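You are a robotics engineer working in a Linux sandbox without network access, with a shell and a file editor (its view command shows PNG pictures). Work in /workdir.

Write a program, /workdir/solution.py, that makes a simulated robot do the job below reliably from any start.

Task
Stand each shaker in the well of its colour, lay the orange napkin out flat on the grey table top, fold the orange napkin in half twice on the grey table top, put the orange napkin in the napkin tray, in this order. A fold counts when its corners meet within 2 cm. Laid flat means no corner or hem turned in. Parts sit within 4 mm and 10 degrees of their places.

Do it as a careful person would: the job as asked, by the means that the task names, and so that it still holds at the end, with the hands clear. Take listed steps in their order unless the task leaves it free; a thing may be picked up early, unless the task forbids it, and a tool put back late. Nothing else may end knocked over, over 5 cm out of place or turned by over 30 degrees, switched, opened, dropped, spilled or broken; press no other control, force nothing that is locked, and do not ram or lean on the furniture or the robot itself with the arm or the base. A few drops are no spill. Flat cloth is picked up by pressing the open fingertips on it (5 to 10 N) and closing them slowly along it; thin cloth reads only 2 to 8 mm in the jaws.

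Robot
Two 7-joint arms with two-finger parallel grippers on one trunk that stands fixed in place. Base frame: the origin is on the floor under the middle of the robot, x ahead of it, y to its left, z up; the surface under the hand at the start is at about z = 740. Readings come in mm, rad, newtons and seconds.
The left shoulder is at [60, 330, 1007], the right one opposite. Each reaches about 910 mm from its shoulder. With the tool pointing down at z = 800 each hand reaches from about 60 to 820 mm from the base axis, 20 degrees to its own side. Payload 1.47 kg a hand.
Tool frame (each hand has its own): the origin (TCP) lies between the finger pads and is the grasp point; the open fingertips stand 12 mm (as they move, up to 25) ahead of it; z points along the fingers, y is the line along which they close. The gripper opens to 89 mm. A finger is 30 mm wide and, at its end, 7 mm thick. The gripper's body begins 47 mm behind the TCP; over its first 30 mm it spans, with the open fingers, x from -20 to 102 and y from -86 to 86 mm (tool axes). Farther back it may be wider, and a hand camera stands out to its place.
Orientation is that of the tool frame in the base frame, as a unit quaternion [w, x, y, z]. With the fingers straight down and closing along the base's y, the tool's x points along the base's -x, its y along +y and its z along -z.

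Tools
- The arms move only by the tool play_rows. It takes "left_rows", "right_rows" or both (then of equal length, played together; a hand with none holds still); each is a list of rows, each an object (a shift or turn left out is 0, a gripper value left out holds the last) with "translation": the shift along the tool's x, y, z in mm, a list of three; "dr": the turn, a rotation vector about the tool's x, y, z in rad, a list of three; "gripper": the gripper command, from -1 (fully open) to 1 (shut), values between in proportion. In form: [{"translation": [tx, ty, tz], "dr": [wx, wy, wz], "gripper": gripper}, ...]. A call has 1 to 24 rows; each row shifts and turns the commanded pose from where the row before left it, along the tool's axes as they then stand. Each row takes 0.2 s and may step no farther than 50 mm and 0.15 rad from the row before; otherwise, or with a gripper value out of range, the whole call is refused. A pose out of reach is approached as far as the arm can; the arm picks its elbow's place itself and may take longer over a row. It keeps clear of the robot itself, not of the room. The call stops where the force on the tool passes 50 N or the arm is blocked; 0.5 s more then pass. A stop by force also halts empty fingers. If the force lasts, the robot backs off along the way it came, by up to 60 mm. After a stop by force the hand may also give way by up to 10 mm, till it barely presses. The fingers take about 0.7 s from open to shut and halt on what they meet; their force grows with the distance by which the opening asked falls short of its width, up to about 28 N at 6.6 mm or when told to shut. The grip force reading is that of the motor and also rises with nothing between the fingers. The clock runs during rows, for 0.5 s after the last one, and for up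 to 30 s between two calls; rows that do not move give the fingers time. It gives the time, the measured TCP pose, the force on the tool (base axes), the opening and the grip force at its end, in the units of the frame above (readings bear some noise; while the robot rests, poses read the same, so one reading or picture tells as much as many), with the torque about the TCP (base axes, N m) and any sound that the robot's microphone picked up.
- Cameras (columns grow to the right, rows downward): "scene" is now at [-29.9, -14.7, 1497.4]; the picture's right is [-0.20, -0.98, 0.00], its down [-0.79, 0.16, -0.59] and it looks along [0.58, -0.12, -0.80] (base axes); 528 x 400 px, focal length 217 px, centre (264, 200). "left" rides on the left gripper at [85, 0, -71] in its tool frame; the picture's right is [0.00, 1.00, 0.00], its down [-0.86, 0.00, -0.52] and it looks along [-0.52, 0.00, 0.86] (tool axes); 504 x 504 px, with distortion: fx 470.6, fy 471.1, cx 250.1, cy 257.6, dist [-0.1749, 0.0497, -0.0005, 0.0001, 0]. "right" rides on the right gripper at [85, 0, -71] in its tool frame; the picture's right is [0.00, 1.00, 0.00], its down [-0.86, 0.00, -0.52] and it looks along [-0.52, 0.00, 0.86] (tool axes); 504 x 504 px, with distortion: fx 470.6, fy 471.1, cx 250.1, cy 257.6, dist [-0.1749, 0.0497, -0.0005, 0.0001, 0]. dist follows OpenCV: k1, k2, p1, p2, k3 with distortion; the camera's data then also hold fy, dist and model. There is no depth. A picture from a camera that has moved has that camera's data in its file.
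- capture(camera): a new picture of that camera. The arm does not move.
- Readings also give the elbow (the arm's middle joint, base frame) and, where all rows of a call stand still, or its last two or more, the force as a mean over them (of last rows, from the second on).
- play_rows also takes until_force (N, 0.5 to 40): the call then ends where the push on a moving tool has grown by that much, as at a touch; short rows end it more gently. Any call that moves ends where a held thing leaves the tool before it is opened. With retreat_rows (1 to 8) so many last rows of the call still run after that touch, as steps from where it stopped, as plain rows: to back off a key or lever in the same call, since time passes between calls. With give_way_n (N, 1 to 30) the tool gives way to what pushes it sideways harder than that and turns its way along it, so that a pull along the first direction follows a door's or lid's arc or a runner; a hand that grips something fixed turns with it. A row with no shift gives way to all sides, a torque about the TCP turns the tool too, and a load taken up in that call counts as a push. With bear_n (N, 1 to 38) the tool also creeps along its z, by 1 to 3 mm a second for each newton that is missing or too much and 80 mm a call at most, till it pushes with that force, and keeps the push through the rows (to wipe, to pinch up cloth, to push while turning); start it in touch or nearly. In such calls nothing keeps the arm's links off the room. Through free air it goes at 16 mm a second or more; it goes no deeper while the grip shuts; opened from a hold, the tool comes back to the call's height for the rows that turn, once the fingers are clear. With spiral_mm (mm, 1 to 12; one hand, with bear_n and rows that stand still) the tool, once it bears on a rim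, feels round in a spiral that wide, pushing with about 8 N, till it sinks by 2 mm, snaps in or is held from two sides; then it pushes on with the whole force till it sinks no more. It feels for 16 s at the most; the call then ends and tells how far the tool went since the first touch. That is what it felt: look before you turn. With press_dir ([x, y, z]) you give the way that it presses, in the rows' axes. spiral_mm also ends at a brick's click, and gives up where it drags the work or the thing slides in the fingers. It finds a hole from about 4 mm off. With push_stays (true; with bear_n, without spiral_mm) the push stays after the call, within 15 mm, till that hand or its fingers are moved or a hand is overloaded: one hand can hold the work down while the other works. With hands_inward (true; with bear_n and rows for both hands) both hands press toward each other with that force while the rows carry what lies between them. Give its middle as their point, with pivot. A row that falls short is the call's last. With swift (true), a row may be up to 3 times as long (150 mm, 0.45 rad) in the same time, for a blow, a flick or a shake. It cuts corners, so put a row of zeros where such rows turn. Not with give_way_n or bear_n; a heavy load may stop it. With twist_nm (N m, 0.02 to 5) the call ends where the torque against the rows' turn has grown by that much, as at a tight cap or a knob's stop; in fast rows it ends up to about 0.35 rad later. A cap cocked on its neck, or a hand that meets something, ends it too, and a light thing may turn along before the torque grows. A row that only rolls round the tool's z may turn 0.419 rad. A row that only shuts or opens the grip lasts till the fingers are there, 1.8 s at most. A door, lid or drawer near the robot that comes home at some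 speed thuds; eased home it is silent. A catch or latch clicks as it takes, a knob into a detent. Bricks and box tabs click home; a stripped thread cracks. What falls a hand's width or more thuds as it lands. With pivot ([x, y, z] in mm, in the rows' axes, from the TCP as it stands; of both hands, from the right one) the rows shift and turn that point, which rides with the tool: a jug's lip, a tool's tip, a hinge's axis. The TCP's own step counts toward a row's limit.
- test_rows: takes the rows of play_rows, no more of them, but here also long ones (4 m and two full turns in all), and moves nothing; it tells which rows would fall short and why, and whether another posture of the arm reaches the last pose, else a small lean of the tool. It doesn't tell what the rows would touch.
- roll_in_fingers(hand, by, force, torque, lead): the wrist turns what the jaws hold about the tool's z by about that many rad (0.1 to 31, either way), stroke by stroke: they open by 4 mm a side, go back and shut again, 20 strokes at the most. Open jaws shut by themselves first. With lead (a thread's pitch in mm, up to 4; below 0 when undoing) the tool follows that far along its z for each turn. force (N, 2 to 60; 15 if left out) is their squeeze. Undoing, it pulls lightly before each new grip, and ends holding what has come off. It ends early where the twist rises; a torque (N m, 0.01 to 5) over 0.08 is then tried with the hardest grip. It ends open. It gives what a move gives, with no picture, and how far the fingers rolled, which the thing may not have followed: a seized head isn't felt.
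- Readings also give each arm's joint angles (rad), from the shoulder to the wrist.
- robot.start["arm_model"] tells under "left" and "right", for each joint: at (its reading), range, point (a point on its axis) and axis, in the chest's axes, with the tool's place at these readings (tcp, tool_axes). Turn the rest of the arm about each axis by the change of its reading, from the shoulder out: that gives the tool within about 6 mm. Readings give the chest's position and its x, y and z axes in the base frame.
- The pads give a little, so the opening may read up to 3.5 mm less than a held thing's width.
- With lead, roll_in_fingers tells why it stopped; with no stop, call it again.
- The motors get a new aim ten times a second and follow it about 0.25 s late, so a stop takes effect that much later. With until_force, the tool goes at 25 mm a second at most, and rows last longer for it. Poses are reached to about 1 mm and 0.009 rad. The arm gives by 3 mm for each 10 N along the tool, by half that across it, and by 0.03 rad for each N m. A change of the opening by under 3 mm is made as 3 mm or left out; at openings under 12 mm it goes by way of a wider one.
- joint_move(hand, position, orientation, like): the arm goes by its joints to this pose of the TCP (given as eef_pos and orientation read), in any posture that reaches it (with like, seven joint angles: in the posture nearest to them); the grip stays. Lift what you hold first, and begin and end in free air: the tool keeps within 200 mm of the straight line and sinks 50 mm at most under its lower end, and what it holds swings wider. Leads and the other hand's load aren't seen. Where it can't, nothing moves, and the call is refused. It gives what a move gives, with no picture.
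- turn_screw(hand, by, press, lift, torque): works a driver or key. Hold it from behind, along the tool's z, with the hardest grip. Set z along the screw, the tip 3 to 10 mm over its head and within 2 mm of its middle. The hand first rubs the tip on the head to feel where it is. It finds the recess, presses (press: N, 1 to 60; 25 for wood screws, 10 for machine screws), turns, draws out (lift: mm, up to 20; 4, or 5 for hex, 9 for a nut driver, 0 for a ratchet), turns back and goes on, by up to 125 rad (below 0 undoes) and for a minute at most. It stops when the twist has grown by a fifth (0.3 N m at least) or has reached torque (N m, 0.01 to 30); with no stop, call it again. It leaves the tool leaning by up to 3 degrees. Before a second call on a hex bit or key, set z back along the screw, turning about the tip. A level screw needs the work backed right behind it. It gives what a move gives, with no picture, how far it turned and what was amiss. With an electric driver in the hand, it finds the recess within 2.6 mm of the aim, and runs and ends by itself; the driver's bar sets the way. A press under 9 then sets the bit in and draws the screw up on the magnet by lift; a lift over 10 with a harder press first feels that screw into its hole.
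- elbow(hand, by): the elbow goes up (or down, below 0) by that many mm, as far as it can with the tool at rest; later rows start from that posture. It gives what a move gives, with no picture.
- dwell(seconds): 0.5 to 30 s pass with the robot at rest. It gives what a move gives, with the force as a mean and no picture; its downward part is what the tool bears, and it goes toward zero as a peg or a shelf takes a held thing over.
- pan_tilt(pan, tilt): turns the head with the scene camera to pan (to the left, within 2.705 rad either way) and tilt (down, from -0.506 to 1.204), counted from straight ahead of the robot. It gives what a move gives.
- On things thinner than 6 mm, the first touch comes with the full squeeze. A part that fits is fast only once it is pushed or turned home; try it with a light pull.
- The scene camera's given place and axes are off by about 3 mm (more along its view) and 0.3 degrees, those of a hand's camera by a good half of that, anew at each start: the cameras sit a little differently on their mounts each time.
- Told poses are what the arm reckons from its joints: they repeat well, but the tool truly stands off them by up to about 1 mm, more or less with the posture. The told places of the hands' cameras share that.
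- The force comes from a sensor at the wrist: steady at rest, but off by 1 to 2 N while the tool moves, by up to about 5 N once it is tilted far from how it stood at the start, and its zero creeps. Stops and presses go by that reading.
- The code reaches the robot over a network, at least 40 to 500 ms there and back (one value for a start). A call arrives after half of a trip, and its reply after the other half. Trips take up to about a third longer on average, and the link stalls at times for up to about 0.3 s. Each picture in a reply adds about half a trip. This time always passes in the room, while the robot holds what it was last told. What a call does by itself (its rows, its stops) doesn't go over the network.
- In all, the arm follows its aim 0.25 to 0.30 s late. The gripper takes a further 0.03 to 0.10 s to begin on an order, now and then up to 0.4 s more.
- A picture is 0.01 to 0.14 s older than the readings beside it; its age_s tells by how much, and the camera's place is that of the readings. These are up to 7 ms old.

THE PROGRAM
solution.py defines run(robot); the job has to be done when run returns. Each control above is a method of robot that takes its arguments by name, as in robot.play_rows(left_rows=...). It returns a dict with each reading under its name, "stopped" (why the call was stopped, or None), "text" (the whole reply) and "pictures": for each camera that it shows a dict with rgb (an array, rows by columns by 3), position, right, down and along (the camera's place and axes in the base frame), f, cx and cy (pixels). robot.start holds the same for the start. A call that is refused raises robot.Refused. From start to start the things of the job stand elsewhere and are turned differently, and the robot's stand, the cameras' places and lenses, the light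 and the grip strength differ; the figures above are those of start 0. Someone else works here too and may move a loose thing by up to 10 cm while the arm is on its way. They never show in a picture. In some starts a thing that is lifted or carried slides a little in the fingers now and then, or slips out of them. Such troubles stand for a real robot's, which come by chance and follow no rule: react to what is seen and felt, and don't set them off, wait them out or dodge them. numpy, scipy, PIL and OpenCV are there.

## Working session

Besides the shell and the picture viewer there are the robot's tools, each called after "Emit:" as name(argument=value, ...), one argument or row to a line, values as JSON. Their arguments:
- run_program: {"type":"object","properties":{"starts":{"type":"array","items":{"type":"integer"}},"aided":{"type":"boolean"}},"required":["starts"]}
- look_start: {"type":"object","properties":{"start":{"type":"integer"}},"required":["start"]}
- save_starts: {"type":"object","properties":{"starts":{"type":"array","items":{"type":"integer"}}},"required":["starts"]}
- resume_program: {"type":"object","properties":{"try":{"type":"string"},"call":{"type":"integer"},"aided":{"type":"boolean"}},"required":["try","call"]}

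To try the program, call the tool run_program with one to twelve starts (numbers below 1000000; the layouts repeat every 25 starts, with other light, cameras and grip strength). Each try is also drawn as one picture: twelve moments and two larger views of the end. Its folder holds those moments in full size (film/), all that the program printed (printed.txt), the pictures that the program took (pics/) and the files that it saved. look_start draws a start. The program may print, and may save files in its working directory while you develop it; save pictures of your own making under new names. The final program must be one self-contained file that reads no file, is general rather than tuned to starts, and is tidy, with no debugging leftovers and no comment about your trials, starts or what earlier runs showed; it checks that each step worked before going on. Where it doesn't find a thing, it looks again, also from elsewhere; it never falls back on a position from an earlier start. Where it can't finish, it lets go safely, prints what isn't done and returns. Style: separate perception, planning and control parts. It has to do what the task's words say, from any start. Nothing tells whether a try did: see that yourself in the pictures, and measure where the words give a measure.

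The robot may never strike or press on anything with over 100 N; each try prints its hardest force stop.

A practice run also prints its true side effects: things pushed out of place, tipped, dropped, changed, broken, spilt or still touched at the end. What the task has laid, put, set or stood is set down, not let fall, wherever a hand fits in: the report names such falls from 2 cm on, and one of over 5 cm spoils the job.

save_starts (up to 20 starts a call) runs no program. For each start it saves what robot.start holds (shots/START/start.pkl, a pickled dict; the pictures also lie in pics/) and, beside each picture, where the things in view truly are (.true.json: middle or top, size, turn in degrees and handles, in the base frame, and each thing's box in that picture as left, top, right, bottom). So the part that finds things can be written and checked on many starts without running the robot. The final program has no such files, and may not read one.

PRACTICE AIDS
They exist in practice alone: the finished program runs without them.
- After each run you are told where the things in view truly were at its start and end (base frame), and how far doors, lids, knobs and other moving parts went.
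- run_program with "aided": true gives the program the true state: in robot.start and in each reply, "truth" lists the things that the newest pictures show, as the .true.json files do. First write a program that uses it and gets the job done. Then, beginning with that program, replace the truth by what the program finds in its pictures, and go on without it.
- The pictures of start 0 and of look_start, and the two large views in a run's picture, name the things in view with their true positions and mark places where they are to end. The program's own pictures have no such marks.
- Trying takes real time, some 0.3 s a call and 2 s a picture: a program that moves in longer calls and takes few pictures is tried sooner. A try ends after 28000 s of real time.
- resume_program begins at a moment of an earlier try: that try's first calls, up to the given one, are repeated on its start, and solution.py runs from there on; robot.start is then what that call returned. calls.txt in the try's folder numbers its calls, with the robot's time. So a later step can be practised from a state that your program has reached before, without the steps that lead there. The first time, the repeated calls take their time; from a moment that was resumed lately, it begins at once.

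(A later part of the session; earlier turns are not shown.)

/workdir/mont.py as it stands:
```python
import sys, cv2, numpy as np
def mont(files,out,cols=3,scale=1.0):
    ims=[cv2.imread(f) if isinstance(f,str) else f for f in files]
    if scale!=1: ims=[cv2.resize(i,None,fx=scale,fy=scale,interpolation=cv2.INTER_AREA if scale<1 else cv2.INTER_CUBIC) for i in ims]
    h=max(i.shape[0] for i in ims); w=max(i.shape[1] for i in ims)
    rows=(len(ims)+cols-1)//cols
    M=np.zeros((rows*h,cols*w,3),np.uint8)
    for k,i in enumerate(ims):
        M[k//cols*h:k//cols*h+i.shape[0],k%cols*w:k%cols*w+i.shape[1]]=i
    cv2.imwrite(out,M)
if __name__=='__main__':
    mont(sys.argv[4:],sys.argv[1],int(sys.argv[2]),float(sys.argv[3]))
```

```bash
cd /workdir; cat > lg3.sh <<'E'
#!/bin/bash
# compact log: top views, actions, troubles
sed -n "/${2:-plan_work_area}/,\$p" /workdir/runs/$1/log.txt | sed 's/array//g; s/, */,/g; s/  */ /g; s/(\[ */[/g; s/\])/]/g' | grep -v -E '= plan_(spread|first|second|touch)|without_camera|c\.png|> take_corner|find_tray|= survey| carry |hem_cross| rub |> bend_back|> let_go|pull_taut' | sed -E 's/ mid \[.*//; s/TouchUp\(kind=//; s/(gap=[0-9]+)\.[0-9]*/\1/; s/ call [0-9]+ \[\]$/&/; s/ sides \[.*//' | cut -c1-${3:-150}
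E
chmod +x lg3.sh; ./lg3.sh 064_start12 | head -14; echo; ./lg3.sh 064_start24
```

```text
 150.5 = plan_work_area Slab(centre=[394.,-188.],yaw=0.0,size=(273.0,273.0),top=740.0)
 158.8 n0158.png area 0.375 len [127. 212.7 160.1 189.1] gaps [ 9.4 5.3 26.6 28.6] dents [ 9.7 10.7 22.1 21. ] rum 6990
 158.8 TRUTH [[337,-328,741],[250,-456,763],[376,-502,741],[440,-331,741]] 0.39 786.0
 158.8 > slide_napkin call 96 ['right']
 161.8 Trying again: the napkin has been moved
 167.2 n0167.png area 0.375 len [128.5 211.9 160.2 189.4] gaps [ 9.7 6.4 26.1 28.6] dents [ 9.6 10.6 21.9 20.9] rum 6987
 167.2 TRUTH [[337,-328,741],[250,-456,763],[376,-502,741],[440,-331,741]] 0.39 786.0
 167.2 > slide_napkin call 102 ['right']
 170.8 Trying again: the napkin has been moved
 177.0 n0177.png area 0.374 len [126. 212.2 160.9 189.2] gaps [ 8.3 5.6 26.9 28.9] dents [12.5 10.9 22. 20.8] rum 6897
 177.0 TRUTH [[337,-328,741],[250,-456,763],[376,-502,741],[440,-331,741]] 0.39 786.0
 177.0 > slide_napkin call 108 ['right']
 179.9 Trying again: the napkin has been moved
 185.3 n0185.png area 0.375 len [125.4 212.6 160.8 189.6] gaps [ 8.2 5.5 26.6 29. ] dents [12.4 10.6 22.1 20.9] rum 6953

 137.8 = plan_work_area Slab(centre=[394.,-84.],yaw=0.0,size=(273.0,273.0),top=740.0)
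 147.0 n0147.png area 0.350 len [105. 206. 149.2 209.6] gaps [ 3.2 13.5 15.1 24.3] dents [47.2 19.5 22.3 15.7] rum 5065
 147.0 TRUTH [[296,-286,741],[260,-437,748],[391,-466,741],[405,-292,741]] 0.37 795.0
 147.0 > hang_and_lay call 91 []
 208.4 n0208.png area 0.970 len [270.9 269.3 270.6 265.9] gaps [ 6.8 16.3 4.1 1.5] dents [1.3 7.9 1.4 2.7] rum 9
 208.4 TRUTH [[274,41,751],[269,-209,749],[525,-243,741],[537,22,759]] 0.97 759.0
 212.5 = corner_flaws ([8.5,17.3,4.5,8.8],[9.2,1.8,1.1,18.5])
 212.5 > touch_up call 123 ['stroke',corner=0,gap=8)]
 229.2 > touch_up call 130 ['stroke',corner=1,gap=17)]
 241.3 > touch_up call 136 ['bend',corner=3,gap=8)]
 263.4 n0263.png area 0.989 len [269.3 274.1 271.3 267.3] gaps [0.3 2.4 3.8 0.8] dents [1. 1. 1. 1.7] rum 0
 263.4 TRUTH [[265,51,746],[252,-218,750],[522,-241,741],[540,32,741]] 0.99 750.0
 267.5 = corner_flaws ([-2.5,4.8,3.7,1. ],[3.3,7.1,0. ,0.2])
 271.7 n0271.png area 0.990 len [269.6 274.2 271.5 267. ] gaps [0.4 2.3 3.8 0.8] dents [0.8 1.1 1. 2. ] rum 0
 271.7 TRUTH [[265,51,746],[252,-218,750],[522,-241,741],[540,32,741]] 0.99 750.0
 275.7 n0275.png area 0.989 len [269.5 274. 271.3 267.1] gaps [0.6 2.8 3.8 0.4] dents [0.8 1.1 1. 1.7] rum 0
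 275.7 TRUTH [[265,51,746],[252,-218,750],[522,-241,741],[540,32,741]] 0.99 750.0
 275.7 > make_fold call 152 []
 319.9 n0319.png area 0.496 len [273.8 135. 270.6 133.9] gaps [0.9 3.7 0.9 1.1] dents [1.6 0.9 1. 0.8] rum 0
 319.9 TRUTH [[328,55,745],[332,-217,751],[330,-222,741],[329,50,741]] 0.51 751.0
 323.1 n0323.png area 0.496 len [273. 135.5 271.5 133.4] gaps [0.8 4. 1. 1. ] dents [1.4 1.2 0.9 0.6] rum 0
 323.1 TRUTH [[328,55,745],[332,-217,751],[330,-222,741],[329,50,741]] 0.51 751.0
 327.1 n0327.png area 0.495 len [273.4 135. 270.6 133.6] gaps [0.7 3.7 1. 0.7] dents [1.5 1.8 1. 0.8] rum 0
 327.1 TRUTH [[328,55,745],[332,-217,751],[330,-222,741],[329,50,741]] 0.51 751.0
 327.1 > flip_over call 169 []
 342.0 = corner_shift [0.5 2.7]
 355.8 n0355.png area 0.251 len [138.9 136. 135.3 133.3] gaps [5.3 2.4 1.2 1.4] dents [0.8 0.5 0.6 0.6] rum 354
 355.8 TRUTH [[329,57,742],[336,63,742],[333,60,753],[330,51,741]] 0.26 758.0
 355.8 > put_in_tray call 183 []
 367.6 TRUTH carried [[264,-16,742],[269,-10,742],[267,-14,750],[265,-21,741]] 0.24 766.0
 375.0 TRUTH carried [[540,-346,758],[541,-340,759],[540,-344,764],[540,-350,754]] 0.24 776.0
 403.4 n0403.png area 0.246 len [132.9 135.4 138.4 135.4] gaps [ 5.5 7.5 10.8 1.5] dents [1.7 2.7 2.4 0.9] rum 107
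 403.4 TRUTH [[540,-346,759],[541,-340,759],[540,-344,764],[540,-350,754]] 0.25 776.0
 403.4 > draw_out call 213 []
 436.9 n0436.png area 0.305 len [192.1 138.7 98.8 197.5] gaps [36.1 12.4 5. 1.8] dents [16. 4.3 2.2 31.1] rum 3973
 436.9 TRUTH [[403,-85,744],[378,-145,746],[269,-141,741],[403,-107,741]] 0.32 785.0
 436.9 > hang_and_lay call 229 []
 524.2 n0524.png area 0.309 len [359.5 101.7 238. 102.5] gaps [30.9 14.2 27.7 21.9] dents [15.7 13.3 34. 23. ] rum 3290
 524.2 TRUTH [[271,69,756],[312,-126,741],[248,-256,751],[295,-67,742]] 0.34 778.0
 524.2 > hang_and_lay call 269 []
 584.5 n0584.png area 0.730 len [270.7 215.8 239.2 222.2] gaps [19.7 28.6 12.3 13.6] dents [ 9.9 19. 6.2 4.9] rum 1469
 584.5 TRUTH [[339,90,743],[328,-164,741],[502,-216,769],[498,24,741]] 0.73 770.0
 584.5 > draw_out call 298 []
 616.5 n0616.png area 0.368 len [306.1 101.4 202.6 164. ] gaps [41.7 16.6 5.3 0.5] dents [15.6 7.4 17.8 8.8] rum 1567
 616.5 TRUTH [[390,40,741],[371,-130,743],[321,-245,759],[386,-114,741]] 0.39 774.0
 616.5 > draw_out call 314 []
 655.2 n0655.png area 0.432 len [350.2 156.9 148.9 170.3] gaps [38.2 3.2 1.7 15. ] dents [17.7 11.3 12.7 16.7] rum 1497
 655.2 TRUTH [[315,75,756],[344,-89,741],[394,-240,744],[439,-20,741]] 0.46 774.0
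 655.2 > draw_out call 331 []
 692.3 n0692.png area 0.413 len [280.5 191.1 274.5 147.2] gaps [ 7.2 7. 94.6 2.1] dents [21.1 23. 37.3 15. ] rum 1936
 692.3 TRUTH [[287,80,754],[423,-110,750],[451,-201,741],[378,-22,740]] 0.44 774.0
 692.3 > draw_out call 348 []
 725.3 n0725.png area 0.392 len [263.9 153.7 397.4 247.9] gaps [ 17.4 43.4 28.3 145. ] dents [37.6 19.2 22.8 0. ] rum 4330
 725.3 TRUTH [[432,60,741],[320,-45,752],[293,-234,741],[406,-92,741]] 0.41 769.0
 725.3 > draw_out call 364 []
 762.0 n0762.png area 0.348 len [271. 114.1 330.2 74.1] gaps [20.7 15.3 36.1 0.9] dents [10.8 8.7 21.2 13.3] rum 3156
 762.0 TRUTH [[331,86,741],[477,-80,758],[489,-188,741],[391,-79,741]] 0.36 772.0
 762.0 > draw_out call 381 []
 800.3 n0800.png area 0.393 len [252.8 130.9 304.1 141.4] gaps [45.1 10.3 60.3 22.9] dents [25.9 34.8 24.7 8. ] rum 3166
 800.3 TRUTH [[303,87,741],[418,-60,743],[471,-156,742],[351,-82,741]] 0.41 791.0
 800.3 > draw_out call 398 []
 833.2 n0833.png area 0.303 len [ 89.3 261. 124.5 238.4] gaps [ 7.8 25.7 3.6 13.1] dents [18.9 6.6 14.2 13.9] rum 2053
 833.2 TRUTH [[322,-198,757],[449,-127,753],[421,23,756],[385,-31,762]] 0.32 776.0
 833.2 > hang_and_lay call 414 []
 849.7 Trying again: the napkin's corner is not where it lay
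 859.1 n0859.png area 0.304 len [ 75.3 263. 115. 244.5] gaps [10. 18. 18.3 13.7] dents [ 8.1 4. 7. 15.5] rum 2328
 859.1 TRUTH [[311,-199,757],[450,-151,753],[446,-13,770],[408,-53,772]] 0.32 772.0
 859.1 > hang_and_lay call 430 []
 891.6 STOPPED stopped in row 9 (right hand): the held thing left the tool; the commanded pose is now the measured one
 891.6 Trying again: the napkin has slipped from the right hand
 916.1 n0916.png area 0.284 len [245.5 115.7 220.6 103.9] gaps [10.5 35.3 16.1 4.2] dents [ 4.7 21.4 22.2 17.7] rum 5643
 916.1 TRUTH [[361,-151,741],[342,-37,748],[320,57,769],[344,-107,758]] 0.31 784.0
 916.1 > hang_and_lay call 456 []
 975.8 n0975.png area 0.391 len [356.2 187.2 153.8 126.6] gaps [67.5 36.8 15.4 11.4] dents [15.8 19.3 17.2 31.6] rum 5488
 975.8 TRUTH [[297,-176,741],[325,-24,745],[392,66,747],[410,-120,741]] 0.42 774.0
 975.8 > draw_out call 483 []
1012.0 n1012.png area 0.277 len [190.1 101.1 254.2 119.2] gaps [15.1 27.6 0.7 27.2] dents [ 9.1 13.3 23.1 11.1] rum 5337
1012.0 TRUTH [[312,-201,741],[308,-170,749],[360,-8,741],[315,-85,769]] 0.29 795.0
1012.0 > hang_and_lay call 499 []
1079.1 n1079.png area 0.405 len [149.5 172.1 366.2 144.6] gaps [14.5 14.9 20.1 17.2] dents [28.2 35.2 7.9 6.5] rum 6257
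1079.1 TRUTH [[564,-227,742],[402,-95,741],[533,87,748],[526,-98,751]] 0.42 764.0
1079.1 > slide_napkin call 532 ['right']
1098.6 n1098.png area 0.732 len [280.1 275.7 216.6 212.3] gaps [18. 8.9 24.2 13.7] dents [ 6.1 2. 15.3 14.3] rum 848
1098.6 TRUTH [[483,-250,741],[294,-95,741],[475,93,745],[526,-98,752]] 0.73 764.0
1098.6 > hang_and_lay call 541 []
1164.3 n1164.png area 0.897 len [265.7 253. 259.2 260.8] gaps [13.3 18.9 12.8 6.6] dents [ 5.4 10.7 2.9 3.5] rum 180
1164.3 TRUTH [[253,-210,741],[276,43,741],[518,39,741],[479,-205,741]] 0.9 756.0
1164.3 > draw_out call 570 []
1196.3 n1196.png area 0.324 len [306.5 136.9 170.7 113.3] gaps [ 4.4 36.7 22.1 10.4] dents [15.4 18.2 23.3 9.3] rum 2515
1196.3 TRUTH [[334,-231,755],[387,-95,741],[370,33,741],[411,-153,753]] 0.34 773.0
1196.3 > hang_and_lay call 586 []
1254.0 Giving up: the napkin does not get folded and into the tray. Not done: laying the napkin flat,folding it twice and putting it in the tray; chec
```

```bash
cd /workdir; python3 mont.py m0.png 6 0.7 $(ls runs/064_start24/n????.png) $(ls runs/064_start12/n????.png | head -1)
```

```text
(no output)
```

View /workdir/m0.png

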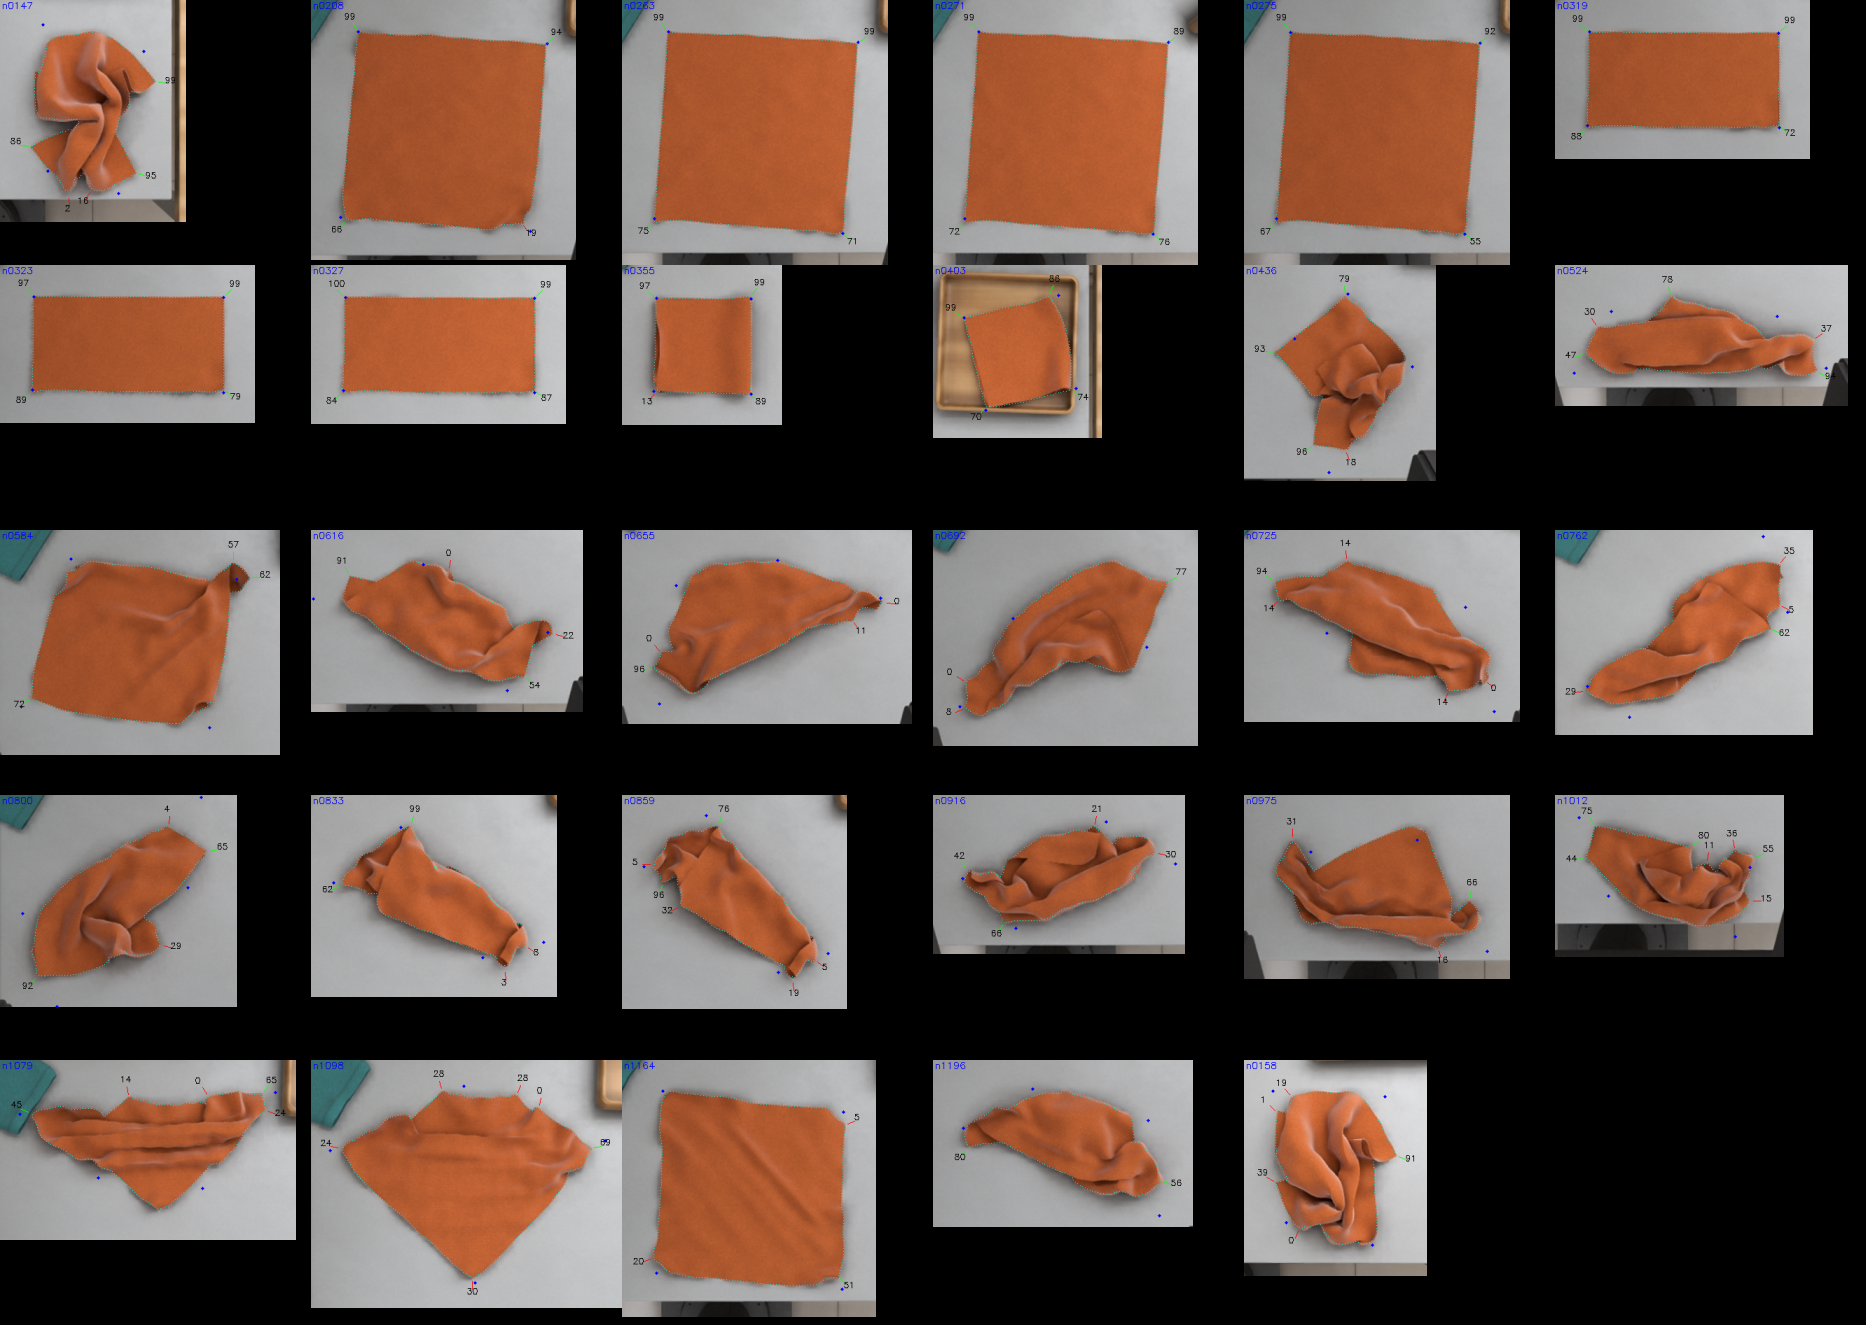

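```bash
cd /workdir; grep -E "find_tray|survey" runs/064_start24/log.txt | cut -c1-150; for s in 13 14 0 17; do grep -E "find_tray" runs/064_start$s/log.txt | cut -c1-110 | tail -3; done; sed -n '/^def find_tray/,/^def [a-z]/p' src/b_percep.py; sed -n '/^def wooden/,/^def [a-z]/p' src/b_percep.py;  grep -n "^def \|^class " src/b_percep.py
```

```text
  13.4 = find_tray Slab(centre=array([ 628.8, -366. ]), yaw=-0.03446902767278637, size=(196.0, 196.0), top=764.0)
  13.4 = survey []
 137.8 = find_tray Slab(centre=array([ 628.6, -366. ]), yaw=-0.03224688605922443, size=(196.0, 196.0), top=764.0)
 137.8 = survey []
 317.0 = find_tray Slab(centre=array([ 630.3, -366.6]), yaw=-0.03702020283902785, size=(196.0, 196.0), top=764.0)
 352.7 = find_tray Slab(centre=array([ 630.4, -366.6]), yaw=-0.03224688605922443, size=(196.0, 196.0), top=764.0)
 380.6 = find_tray None
 388.4 = find_tray None
 395.9 = find_tray None
 395.9 = survey ['tray']
 405.5 = find_tray Slab(centre=array([ 589., -367.]), yaw=0.0, size=(196.0, 196.0), top=764.0)
 435.1 = find_tray Slab(centre=array([ 589., -367.]), yaw=0.0, size=(196.0, 196.0), top=764.0)
 444.3 = find_tray Slab(centre=array([ 589., -367.]), yaw=0.0, size=(196.0, 196.0), top=764.0)
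 387.7 = find_tray Slab(centre=array([ 590., -371.]), yaw=0.0, size=(196.0, 196.0), top=764.0)
 414.5 = find_tray Slab(centre=array([ 590., -371.]), yaw=0.0, size=(196.0, 196.0), top=764.0)
 423.2 = find_tray Slab(centre=array([ 589., -371.]), yaw=0.0, size=(196.0, 196.0), top=764.0)
 482.6 = find_tray Slab(centre=array([ 589., -368.]), yaw=0.0, size=(196.0, 196.0), top=764.0)
 494.1 = find_tray Slab(centre=array([ 589., -367.]), yaw=0.0, size=(196.0, 196.0), top=764.0)
 502.6 = find_tray Slab(centre=array([ 589., -367.]), yaw=0.0, size=(196.0, 196.0), top=764.0)
 508.7 = find_tray Slab(centre=array([ 639.8, -341.8]), yaw=-0.045423141868500494, size=(196.0, 196.0), top=76
 538.9 = find_tray Slab(centre=array([ 639.6, -341.8]), yaw=-0.04758309867060895, size=(196.0, 196.0), top=764
 550.5 = find_tray Slab(centre=array([ 638. , -341.7]), yaw=-0.04758309867060895, size=(196.0, 196.0), top=764
def find_tray(pictures, table):
    """The tray, known as a wooden square with a rim that stands on the grey table, or None."""
    grid = SURVEY_GRID
    colours, seen = mosaic(pictures, grid, TRAY_RIM)
    wood = ndimage.binary_opening(wood_mask(colours) & seen & (table.margin(grid.xy) > 0), iterations=2)
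    inner = cv2.distanceTransform(ndimage.binary_fill_holes(wood).astype(np.uint8), cv2.DIST_L2, 5) * grid.step
    labels, count = ndimage.label(inner > 0.3 * TRAY_SIZE[0])
    for label in range(1, count + 1):
        core = grid.xy[labels == label]
        centre, size, degrees = cv2.minAreaRect(core.astype(np.float32))
        if max(abs(side - 0.4 * TRAY_SIZE[0]) for side in size) < 22:
            return Slab(np.array(centre), wrap(math.radians(degrees), math.pi / 2), TRAY_SIZE, TRAY_RIM)
    return None


# ---- table -------------------------------------------------------------------------------------------

@dataclass
class Table:
    """The grey top, between its front edge and the wall."""
    inward: np.ndarray
    front: float

    def to_wall(self, xy):
        return self.front + TABLE_DEPTH - np.asarray(xy)[..., :2] @ self.inward

    def margin(self, xy):
        return np.minimum(self.to_wall(xy), TABLE_DEPTH - self.to_wall(xy))


def find_table(pictures):
11:class Picture:
70:def hsv(colours):
77:def paint_mask(colours, name):
83:def wood_mask(colours):
88:def mosaic(pictures, grid, z):
100:def peak_offset(score, row, column):
111:def cap_holes(turn):
115:def find_caps(picture, grid, z, threshold=0.6):
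135:def measure_cap(picture, near, within):
154:def body_colours(picture, cap, others):
170:def colour_costs(colour):
183:def name_shakers(pictures, caps, known):
193:def standing_caps(pictures, table, stand):
210:def find_lying(pictures, colour, table, stand):
235:def lying_cap(picture, shaker):
246:def find_stand(pictures):
270:def measure_ring(picture, near, colour):
293:def find_tray(pictures, table):
311:class Table:
323:def find_table(pictures):
```

```bash
cd /workdir; ./lg3.sh 064_start9 plan_work 120 | grep -v TRUTH | sed -E 's/ len \[.*//' | paste -sd' ' | sed 's/  */ /g; s/ call [0-9]* / /g; s/\[\]//g' | fold -w 220; echo; ./lg3.sh 064_start22 plan_work 120 | grep -v TRUTH | sed -E 's/ len \[.*//' | paste -sd' ' | sed 's/  */ /g; s/ call [0-9]* / /g; s/\[\]//g' | fold -w 220; python3 mont.py m0.png 7 0.55 $(ls runs/064_start9/n????.png) $(ls runs/064_start22/n????.png)
```

```text
 164.4 = plan_work_area Slab(centre=[386.,-12.],yaw=0.17453292519943295,size=(273.0,273.0),top=740.0) 173.5 n0173.png area 0.348 173.5 > hang_and_lay  258.0 n0258.png area 0.619 258.0 > hang_and_lay  324.8 n0324.png area
 0.964 329.6 = corner_flaws ([10.8,6.9,11.8,9.3],[7.6,0. ,3.1,0. ]) 329.6 > touch_up ['stroke',corner=0,gap=10)] 350.0 > touch_up ['stroke',corner=1,gap=6)] 363.8 > touch_up ['stroke',corner=2,gap=11)] 363.8 > touch_up [
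'stroke',corner=3,gap=9)] 384.2 n0384.png area 0.972 389.7 = corner_flaws ([0.4,3.5,12.2,-1.4],[3.6,0. ,3.3,0.4]) 389.7 > touch_up ['stroke',corner=2,gap=12)] 413.2 n0413.png area 0.973 417.9 = corner_flaws ([0.4,4. ,2.1
,-1.8],[3.1,0. ,0. ,0. ]) 423.4 n0423.png area 0.974 428.4 n0428.png area 0.974 428.4 > make_fold  475.5 n0475.png area 0.492 479.0 n0479.png area 0.491 483.8 n0483.png area 0.492 483.8 > flip_over  501.2 Trying again: t
he fingers do not hold all layers of the napkin 511.4 n0511.png area 0.467 511.4 > draw_out  553.3 n0553.png area 0.650 553.3 > hang_and_lay  617.5 n0617.png area 0.780 617.5 > hang_and_lay  681.9 n0681.png area 0.968 68
6.6 = corner_flaws ([1.1,6.8,13.8,21.2],[3.7,2. ,15.1,2.9]) 686.6 > touch_up ['stroke',corner=0,gap=30)] 695.6 SHORT ["left hand out of reach,approached as far as the arm can: row 13 (row 13: the arm would meet the robot
's b 714.6 STOPPED stopped in row 2 (left hand): the held thing left the tool; the commanded pose is now the measured one 714.6 > touch_up ['stroke',corner=1,gap=6)] 732.2 > touch_up ['bend',corner=2,gap=13)] 759.6 > tou
ch_up ['stroke',corner=3,gap=21)] 780.0 n0780.png area 0.982 784.7 = corner_flaws ([-0.8,3.1,6.2,2.3],[4.3,0. ,3.2,2.6]) 784.7 > touch_up ['stroke',corner=2,gap=6)] 807.7 n0807.png area 0.984 812.4 = corner_flaws ([-0.9,
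3.3,-0.1,2.4],[4.4,0. ,3.4,1.9]) 817.9 n0817.png area 0.983 822.6 n0822.png area 0.986 822.6 > make_fold  860.8 n0860.png area 0.504 864.3 n0864.png area 0.503 869.0 n0869.png area 0.505 869.0 > flip_over  886.9 = corner
_shift [-4.8 8. ] 904.4 n0904.png area 0.243 904.4 > draw_out  947.7 n0947.png area 0.347 947.7 > draw_out  989.6 n0989.png area 0.418 989.6 > draw_out  1027.2 n1027.png area 0.349 1027.2 > hang_and_lay  1087.1 n1087.png
 area 0.696 1087.1 > draw_out  1126.0 n1126.png area 0.385 1126.0 > hang_and_lay  1190.2 n1190.png area 0.498 1190.2 > hang_and_lay  1254.6 n1254.png area 0.854 1254.6 > draw_out  1294.9 n1294.png area 0.412 1294.9 > dra
w_out  1333.9 n1333.png area 0.389 1333.9 > draw_out  1373.3 n1373.png area 0.396 1373.3 > draw_out  1409.0 Giving up: the napkin does not get folded and into the tray. Not done: laying the napkin flat,folding it twice a
n

 132.1 = plan_work_area Slab(centre=[442.,-132.],yaw=0.0,size=(273.0,273.0),top=740.0) 140.8 n0140.png area 0.346 140.8 > slide_napkin ['right'] 158.5 n0158.png area 0.644 158.5 > hang_and_lay  215.1 n0215.png area 0.980
 219.6 = corner_flaws ([0.1,1.9,11.1,11.6],[0.7,1.5,12. ,4. ]) 219.6 > touch_up ['bend',corner=2,gap=11)] 249.4 > touch_up ['stroke',corner=3,gap=11)] 267.7 n0267.png area 0.975 272.2 = corner_flaws ([1.6,1.7,7.9,0.2],[0
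. ,0.3,0.3,0. ]) 272.2 > touch_up ['stroke',corner=2,gap=7)] 292.0 n0292.png area 0.978 295.8 = corner_flaws ([2. ,1.8,6.2,0.3],[0. ,0. ,1.9,0. ]) 300.6 n0300.png area 0.978 305.2 n0305.png area 0.978 305.2 > make_fold  
345.4 n0345.png area 0.501 348.1 n0348.png area 0.501 352.0 n0352.png area 0.501 352.0 > flip_over  367.5 = corner_shift [-3.4 7.4] 381.2 n0381.png area 0.249 381.2 > put_in_tray  429.6 n0429.png area 0.251 429.6 > draw_
out  466.9 n0466.png area 0.358 466.9 > hang_and_lay  502.3 STOPPED stopped in row 4 (right hand): the held thing left the tool; the commanded pose is now the measured one 504.7 Trying again: the napkin has slipped from 
the right hand 528.2 n0528.png area 0.487 528.2 > draw_out  559.4 n0559.png area 0.579 559.4 > draw_out  595.2 n0595.png area 0.659 595.2 > draw_out  627.6 n0627.png area 0.570 627.6 > hang_and_lay  672.9 Trying again: t
he right hand has fallen short with the napkin: None 676.3 SHORT ["left hand out of reach,approached as far as the arm can: row 1 (row 1: the arm can't take that pose from 682.3 n0682.png area 0.700 682.3 > hang_and_lay 
 735.3 n0735.png area 0.725 735.3 > hang_and_lay  795.6 n0795.png area 0.730 795.6 > hang_and_lay  854.7 n0854.png area 0.734 854.7 > hang_and_lay  914.2 n0914.png area 0.736 914.2 > draw_out  945.4 n0945.png area 0.414 
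945.4 > hang_and_lay  1002.9 n1002.png area 0.675 1002.9 > hang_and_lay  1012.4 Trying again: the napkin's corner cannot be taken where it now lies 1020.6 n1020.png area 0.675 1020.6 > hang_and_lay  1028.4 Trying again: 
the napkin's corner cannot be taken where it now lies 1035.9 n1035.png area 0.676 1035.9 > draw_out  1068.5 n1068.png area 0.409 1068.5 > draw_out  1099.6 n1099.png area 0.395 1099.6 > hang_and_lay  1143.8 Trying again: 
the napkin has slipped from the left hand 1165.6 Giving up: the napkin does not get folded and into the tray. Not done: laying the napkin flat,folding it twice an
```

View /workdir/m0.png

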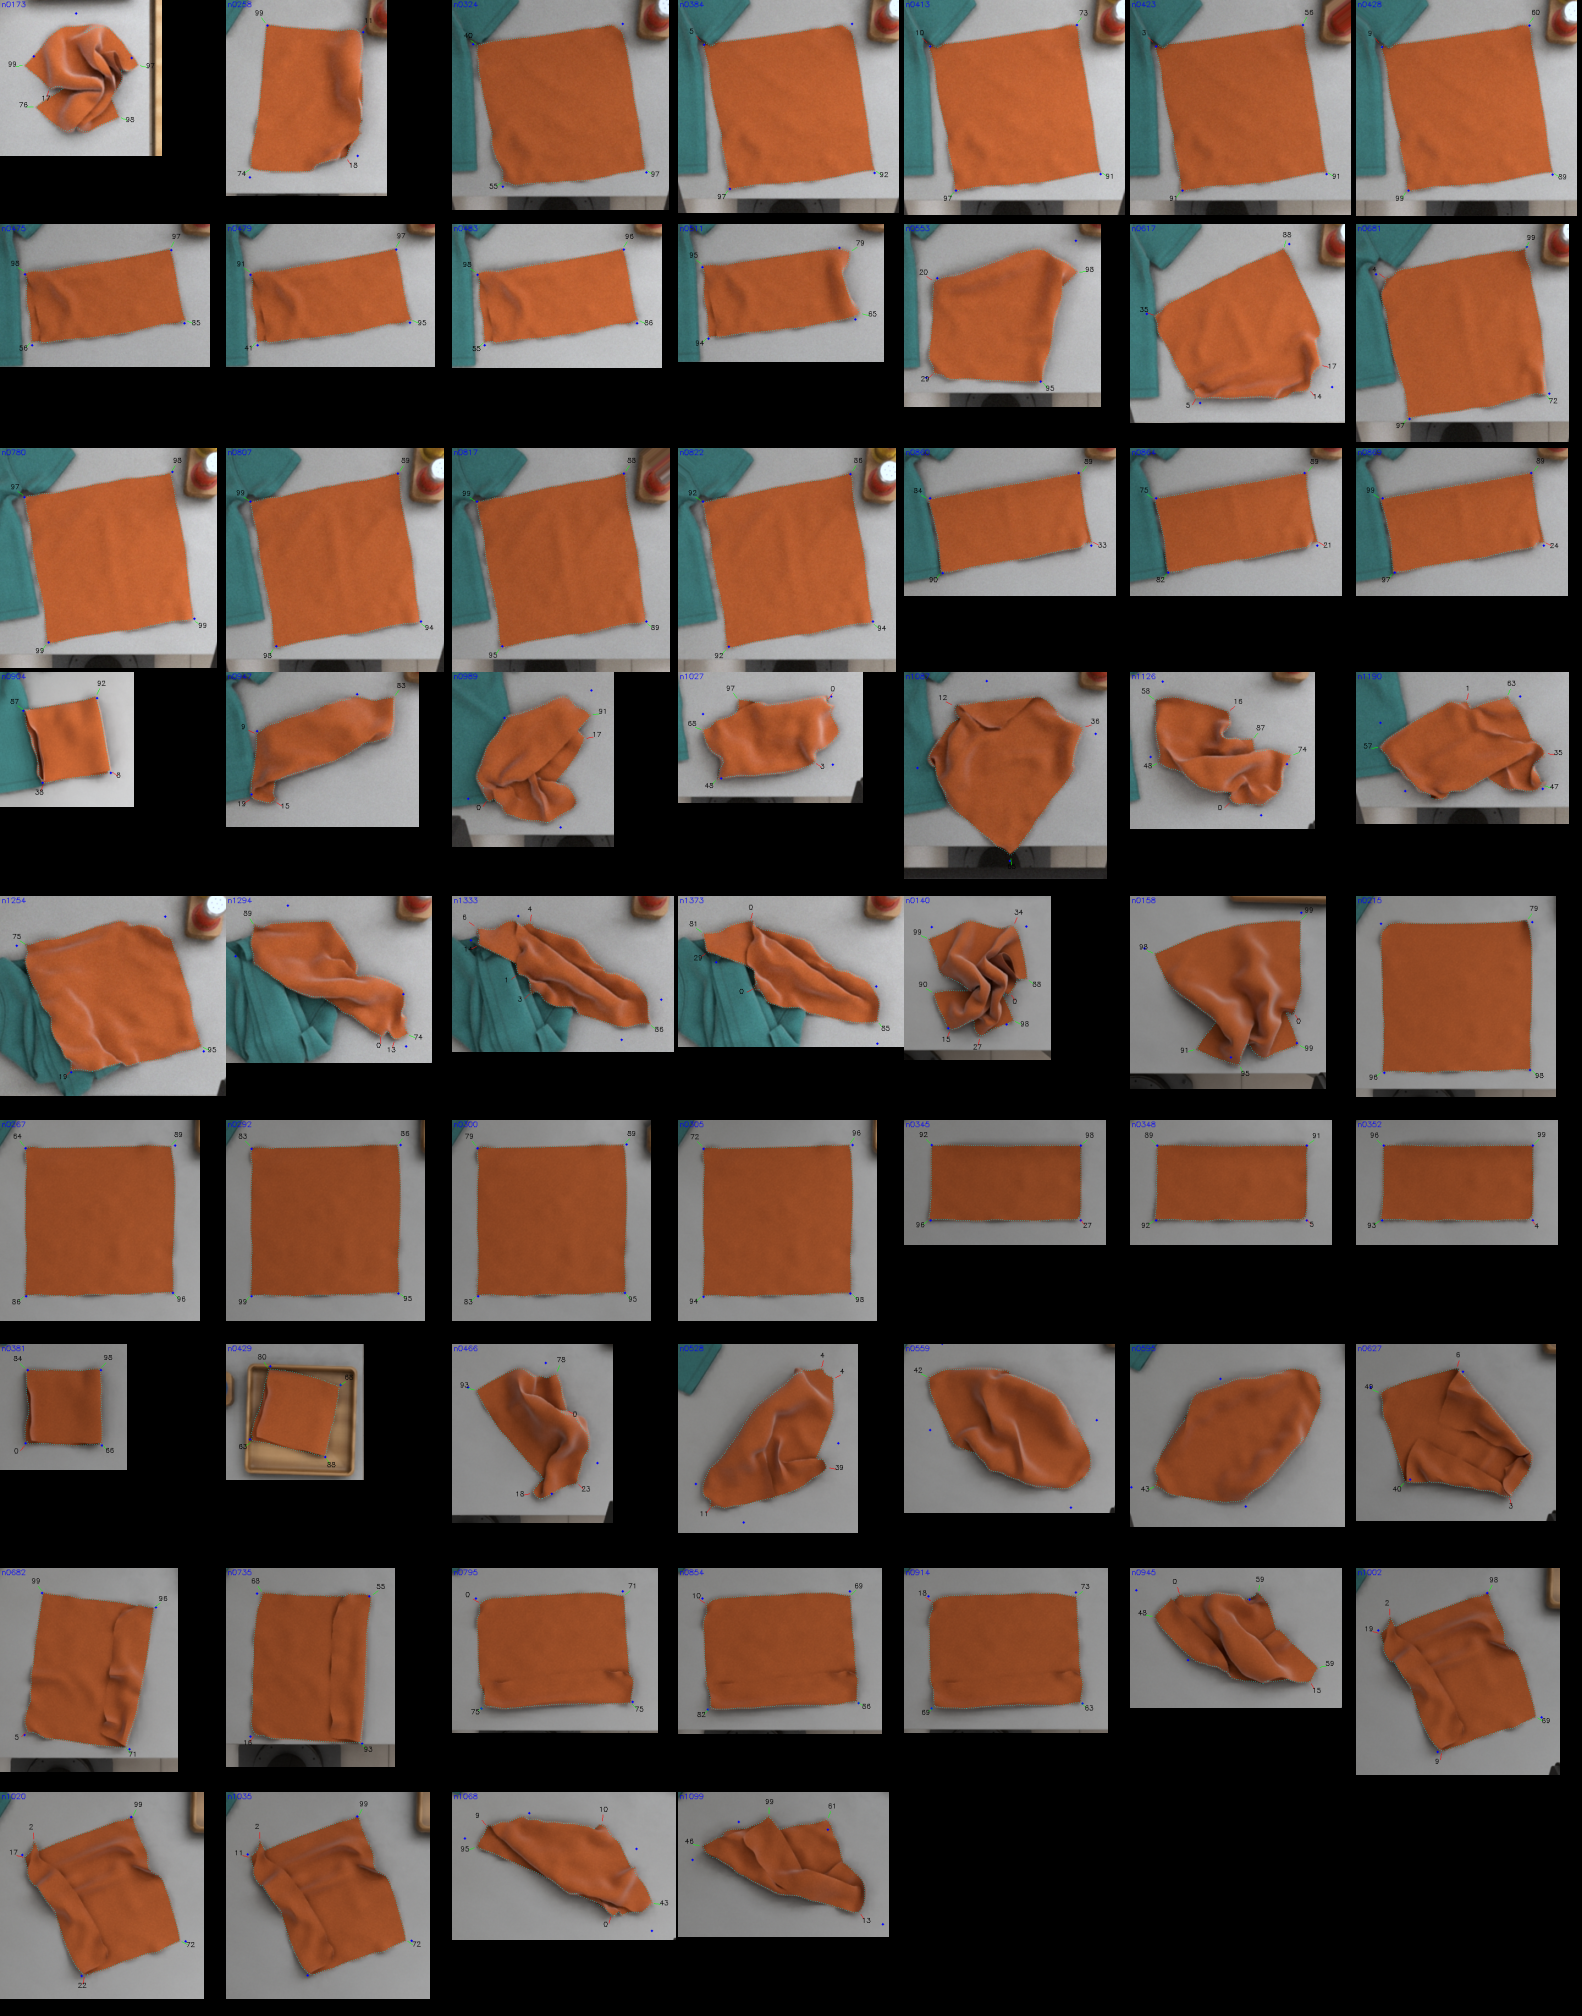

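```bash
cd /workdir; for s in 13 14 0 17 22 24; do echo "== $s"; grep -B4 -A9 "> put_in_tray" runs/064_start$s/log.txt | sed 's/array//g; s/, */,/g; s/  */ /g' | grep -v -E "find_tray|survey|> " | sed -E 's/ sides .*//; s/gaps.*mid/mid/' | cut -c1-200; done; grep -A3 "> flip_over" runs/064_start*/log.txt | grep rub | cut -c1-170; cat runs/064_start24/pics/$(ls runs/064_start24/pics | grep json | sed -n 30p); ls runs/064_start24/pics | sed -n 58,62p
```

```text
== 13
 396.6 carry ('r',([-0.2,-0.5,-0.3]),3.5)
 409.4 n0409.png area 0.249 len [137.7 135.9 133.7 133.7] mid [395.3 -2.3] [([327,-68],0.88),([465,-69],0.97),([464,64],1.0),([330,69],0.82)]
 409.4 TRUTH [[328,63,742],[330,66,750],[335,61,757],[330,57,741]] 0.26 760.0
 419.4 rub ('r',(33.0,0.0),([447. ,-53.2,766.9]),2.0,([ 0.4,-1.4,8.7]))
 421.9 carry ('r',([-2.2,-0.6,-4.4]),2.0)
 421.9 TRUTH carried [[352,10,742],[354,10,751],[352,0,758],[349,4,741]] 0.26 770.0
 429.6 carry ('r',([0.5,2.7,0.1]),2.0)
 429.6 TRUTH carried [[532,-289,747],[533,-288,748],[533,-297,758],[532,-291,746]] 0.26 760.0
 436.7 n0436.png area 0.255 len [142.8 134. 135. 137.2] mid [ 593.6 -359. ] [([522,-424],0.91),([655,-428],0.64),([669,-298],0.95),([531,-285],0.84)]
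 436.7 TRUTH [[532,-288,747],[533,-288,747],[533,-296,757],[532,-291,746]] 0.27 759.0
== 14
 379.5 carry ('r',([ 0.3,-0.4,0.6]),4.8)
 390.9 n0390.png area 0.256 len [140. 138. 135.6 135. ] mid [397.2 -15.8] [([330,-86],0.8),([469,-84],0.88),([464,54],0.84),([331,54],0.96)]
 390.9 TRUTH [[329,51,745],[331,56,746],[334,49,749],[331,50,744]] 0.27 758.0
 400.2 rub ('r',(33.0,0.0),([448.8,-66.8,766.8]),1.9,([ 0.1,-0.9,8.6]))
 402.7 carry ('r',([-0.4,-0.6,-3. ]),1.9)
 402.7 TRUTH carried [[357,3,747],[362,4,748],[356,-7,748],[358,1,746]] 0.26 764.0
 409.2 carry ('r',([-0.6,-0. ,0.9]),1.9)
 409.2 TRUTH carried [[534,-294,750],[536,-292,751],[537,-303,751],[535,-294,749]] 0.25 763.0
 415.9 n0415.png area 0.254 len [142.5 133.9 134. 137.3] mid [ 597.2 -368.3] [([526,-433],0.87),([659,-434],0.42),([673,-306],0.79),([535,-293],0.72)]
 415.9 TRUTH [[534,-294,750],[536,-292,751],[536,-303,751],[535,-294,749]] 0.26 761.0
== 0
 445.1 carry ('r',([-0.2,0.5,-0.6]),4.4)
 456.7 n0456.png area 0.251 len [138.7 137.4 134.8 132.8] mid [394.4 -3.4] [([464,-70],0.99),([462,64],0.98),([328,66],0.83)]
 456.7 TRUTH [[329,60,745],[331,65,748],[329,47,762],[331,57,743]] 0.27 762.0
 467.2 rub ('r',(33.0,0.0),([445.9,-54.9,766.9]),2.0,([-0.4,-2.4,9.7]))
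 469.8 carry ('r',([-2.1,-0.1,-3.3]),2.0)
 469.8 TRUTH carried [[336,5,746],[338,7,749],[328,-7,761],[336,2,744]] 0.26 761.0
 476.7 carry ('r',([0.6,0.8,1. ]),2.0)
 476.7 TRUTH carried [[535,-290,751],[536,-289,753],[534,-300,762],[537,-291,750]] 0.25 762.0
 484.3 n0484.png area 0.251 len [140.8 132. 134.9 136.5] mid [ 596.1 -361. ] [([526,-426],0.87),([656,-429],0.41),([671,-301],0.95)]
 484.3 TRUTH [[535,-290,751],[536,-289,753],[534,-300,762],[536,-291,750]] 0.26 762.0
== 17
 500.1 carry ('r',([-0.2,0.6,-0.1]),4.0)
 512.1 n0512.png area 0.253 len [136.9 135.6 136.6 136.8] mid [388.1 -1.4] [([321,-71],0.58),([460,-66],0.97),([321,65],0.93)]
 512.1 TRUTH [[327,63,746],[323,67,751],[326,57,765],[326,63,741]] 0.27 765.0
 523.0 rub ('r',(33.0,0.0),([441.8,-49.8,767.1]),2.2,([ 0.8,-1.7,8.6]))
 524.9 carry ('r',([-2.2,-0.4,-3.9]),2.2)
 524.9 TRUTH carried [[344,57,747],[342,62,751],[338,51,763],[344,58,741]] 0.25 763.0
 532.7 carry ('r',([ 0.8,0.7,-0.4]),2.2)
 532.7 TRUTH carried [[594,-262,751],[591,-260,756],[589,-271,767],[593,-260,746]] 0.25 767.0
 540.7 n0540.png area 0.252 len [139.3 132.7 135.1 139. ] mid [ 645.9 -335.4] [([571,-397],0.49),([705,-405],0.51),([724,-277],0.73),([590,-260],0.73)]
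 540.7 TRUTH [[594,-262,751],[591,-259,754],[588,-270,766],[593,-260,746]] 0.26 766.0
== 22
 369.7 carry ('r',([ 0.1,-0.3,0.3]),3.5)
 381.2 n0381.png area 0.249 len [139.1 137. 133.3 133.1] mid [441.6 -52.8] [([375,-121],0.67),([511,-119],0.98),([510,16],0.85)]
 381.2 TRUTH [[377,15,744],[382,21,744],[383,6,761],[376,10,743]] 0.26 761.0
 390.5 rub ('r',(33.0,0.0),([ 492.9,-102.2,767.3]),2.4,([-0.6,-1.2,9.6]))
 392.6 carry ('r',([-2.2,-0.9,-4.1]),1.9)
 392.6 TRUTH carried [[419,-3,745],[427,-4,745],[418,-18,761],[415,-6,744]] 0.26 761.0
 399.8 carry ('r',([-0.4,0.2,0.6]),1.9)
 399.8 TRUTH carried [[645,-334,751],[653,-332,751],[650,-345,763],[643,-335,750]] 0.25 764.0
== 24
 344.4 carry ('r',([ 0.6,-0.3,-0.3]),4.3)
 355.8 n0355.png area 0.251 len [138.9 136. 135.3 133.3] mid [397.4 -3.7] [([329,-71],0.9),([467,-71],1.0),([464,64],0.98)]
 355.8 TRUTH [[329,57,742],[336,63,742],[333,60,753],[330,51,741]] 0.26 758.0
 365.7 rub ('r',(33.0,0.0),([450.3,-55.1,766.6]),6.0,([ 1.4,-0.7,8.2]))
 367.6 carry ('r',([-4. ,-0.4,-4.6]),5.5)
 367.6 TRUTH carried [[264,-16,742],[269,-10,742],[267,-14,750],[265,-21,741]] 0.24 766.0
 375.0 carry ('r',([-1.7,-1.6,-0.1]),6.0)
 375.0 TRUTH carried [[540,-346,758],[541,-340,759],[540,-344,764],[540,-350,754]] 0.24 776.0
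runs/064_start0/log.txt- 438.0    rub ('r', (52.0, 0.0), array([ 399.2, -175.9,  766.3]), 4.8, array([ 0.3, -1.9,  9.8]))
runs/064_start13/log.txt- 389.4    rub ('r', (52.0, 0.0), array([ 398. , -177.4,  766.1]), 8.2, array([ 0.5, -1.9,  8.5]))
runs/064_start14/log.txt- 372.7    rub ('r', (52.0, 0.0), array([ 401. , -185.5,  766.1]), 6.5, array([-0.7, -2. , 10. ]))
runs/064_start17/log.txt- 492.7    rub ('r', (52.0, 0.0), array([ 392.4, -168.8,  766.2]), 4.0, array([-0.6, -2. ,  9.2]))
runs/064_start22/log.txt- 362.9    rub ('r', (52.0, 0.0), array([ 446.5, -224.6,  766.2]), 8.3, array([ 0. , -1. ,  8.5]))
runs/064_start24/log.txt- 337.5    rub ('r', (52.0, 0.0), array([ 398.6, -174.6,  766. ]), 5.2, array([-0.1, -0.5,  8.5]))
runs/064_start9/log.txt- 497.1    rub ('r', (52.0, 0.0), array([406. , -95.4, 766. ]), 3.1, array([-0.1, -0.6,  7.6]))
runs/064_start9/log.txt- 501.2    rub ('r', (0.0, 52.0), array([ 408.7, -121.1,  763.4]), 52.1, array([-0.5,  1.2,  3.6]))
runs/064_start9/log.txt- 881.5    rub ('r', (52.0, 0.0), array([ 407.3, -102. ,  766. ]), 6.5, array([-0.5, -1.9,  9.1]))
{"position": [375.5, -314.2, 940.5], "right": [-0.1857, -0.9824, 0.0205], "down": [-0.8381, 0.1693, 0.5187], "along": [-0.5129, 0.0792, -0.8547], "f": 470.6, "cx": 250.1, "cy": 257.6, "fy": 471.1, "dist": [-0.1749, 0.0497, -0.0005, 0.0001, 0], "model": "radial", "age_s": 0.123}112_right.png
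116_left.json
116_left.png
126_right.json
126_right.png
```

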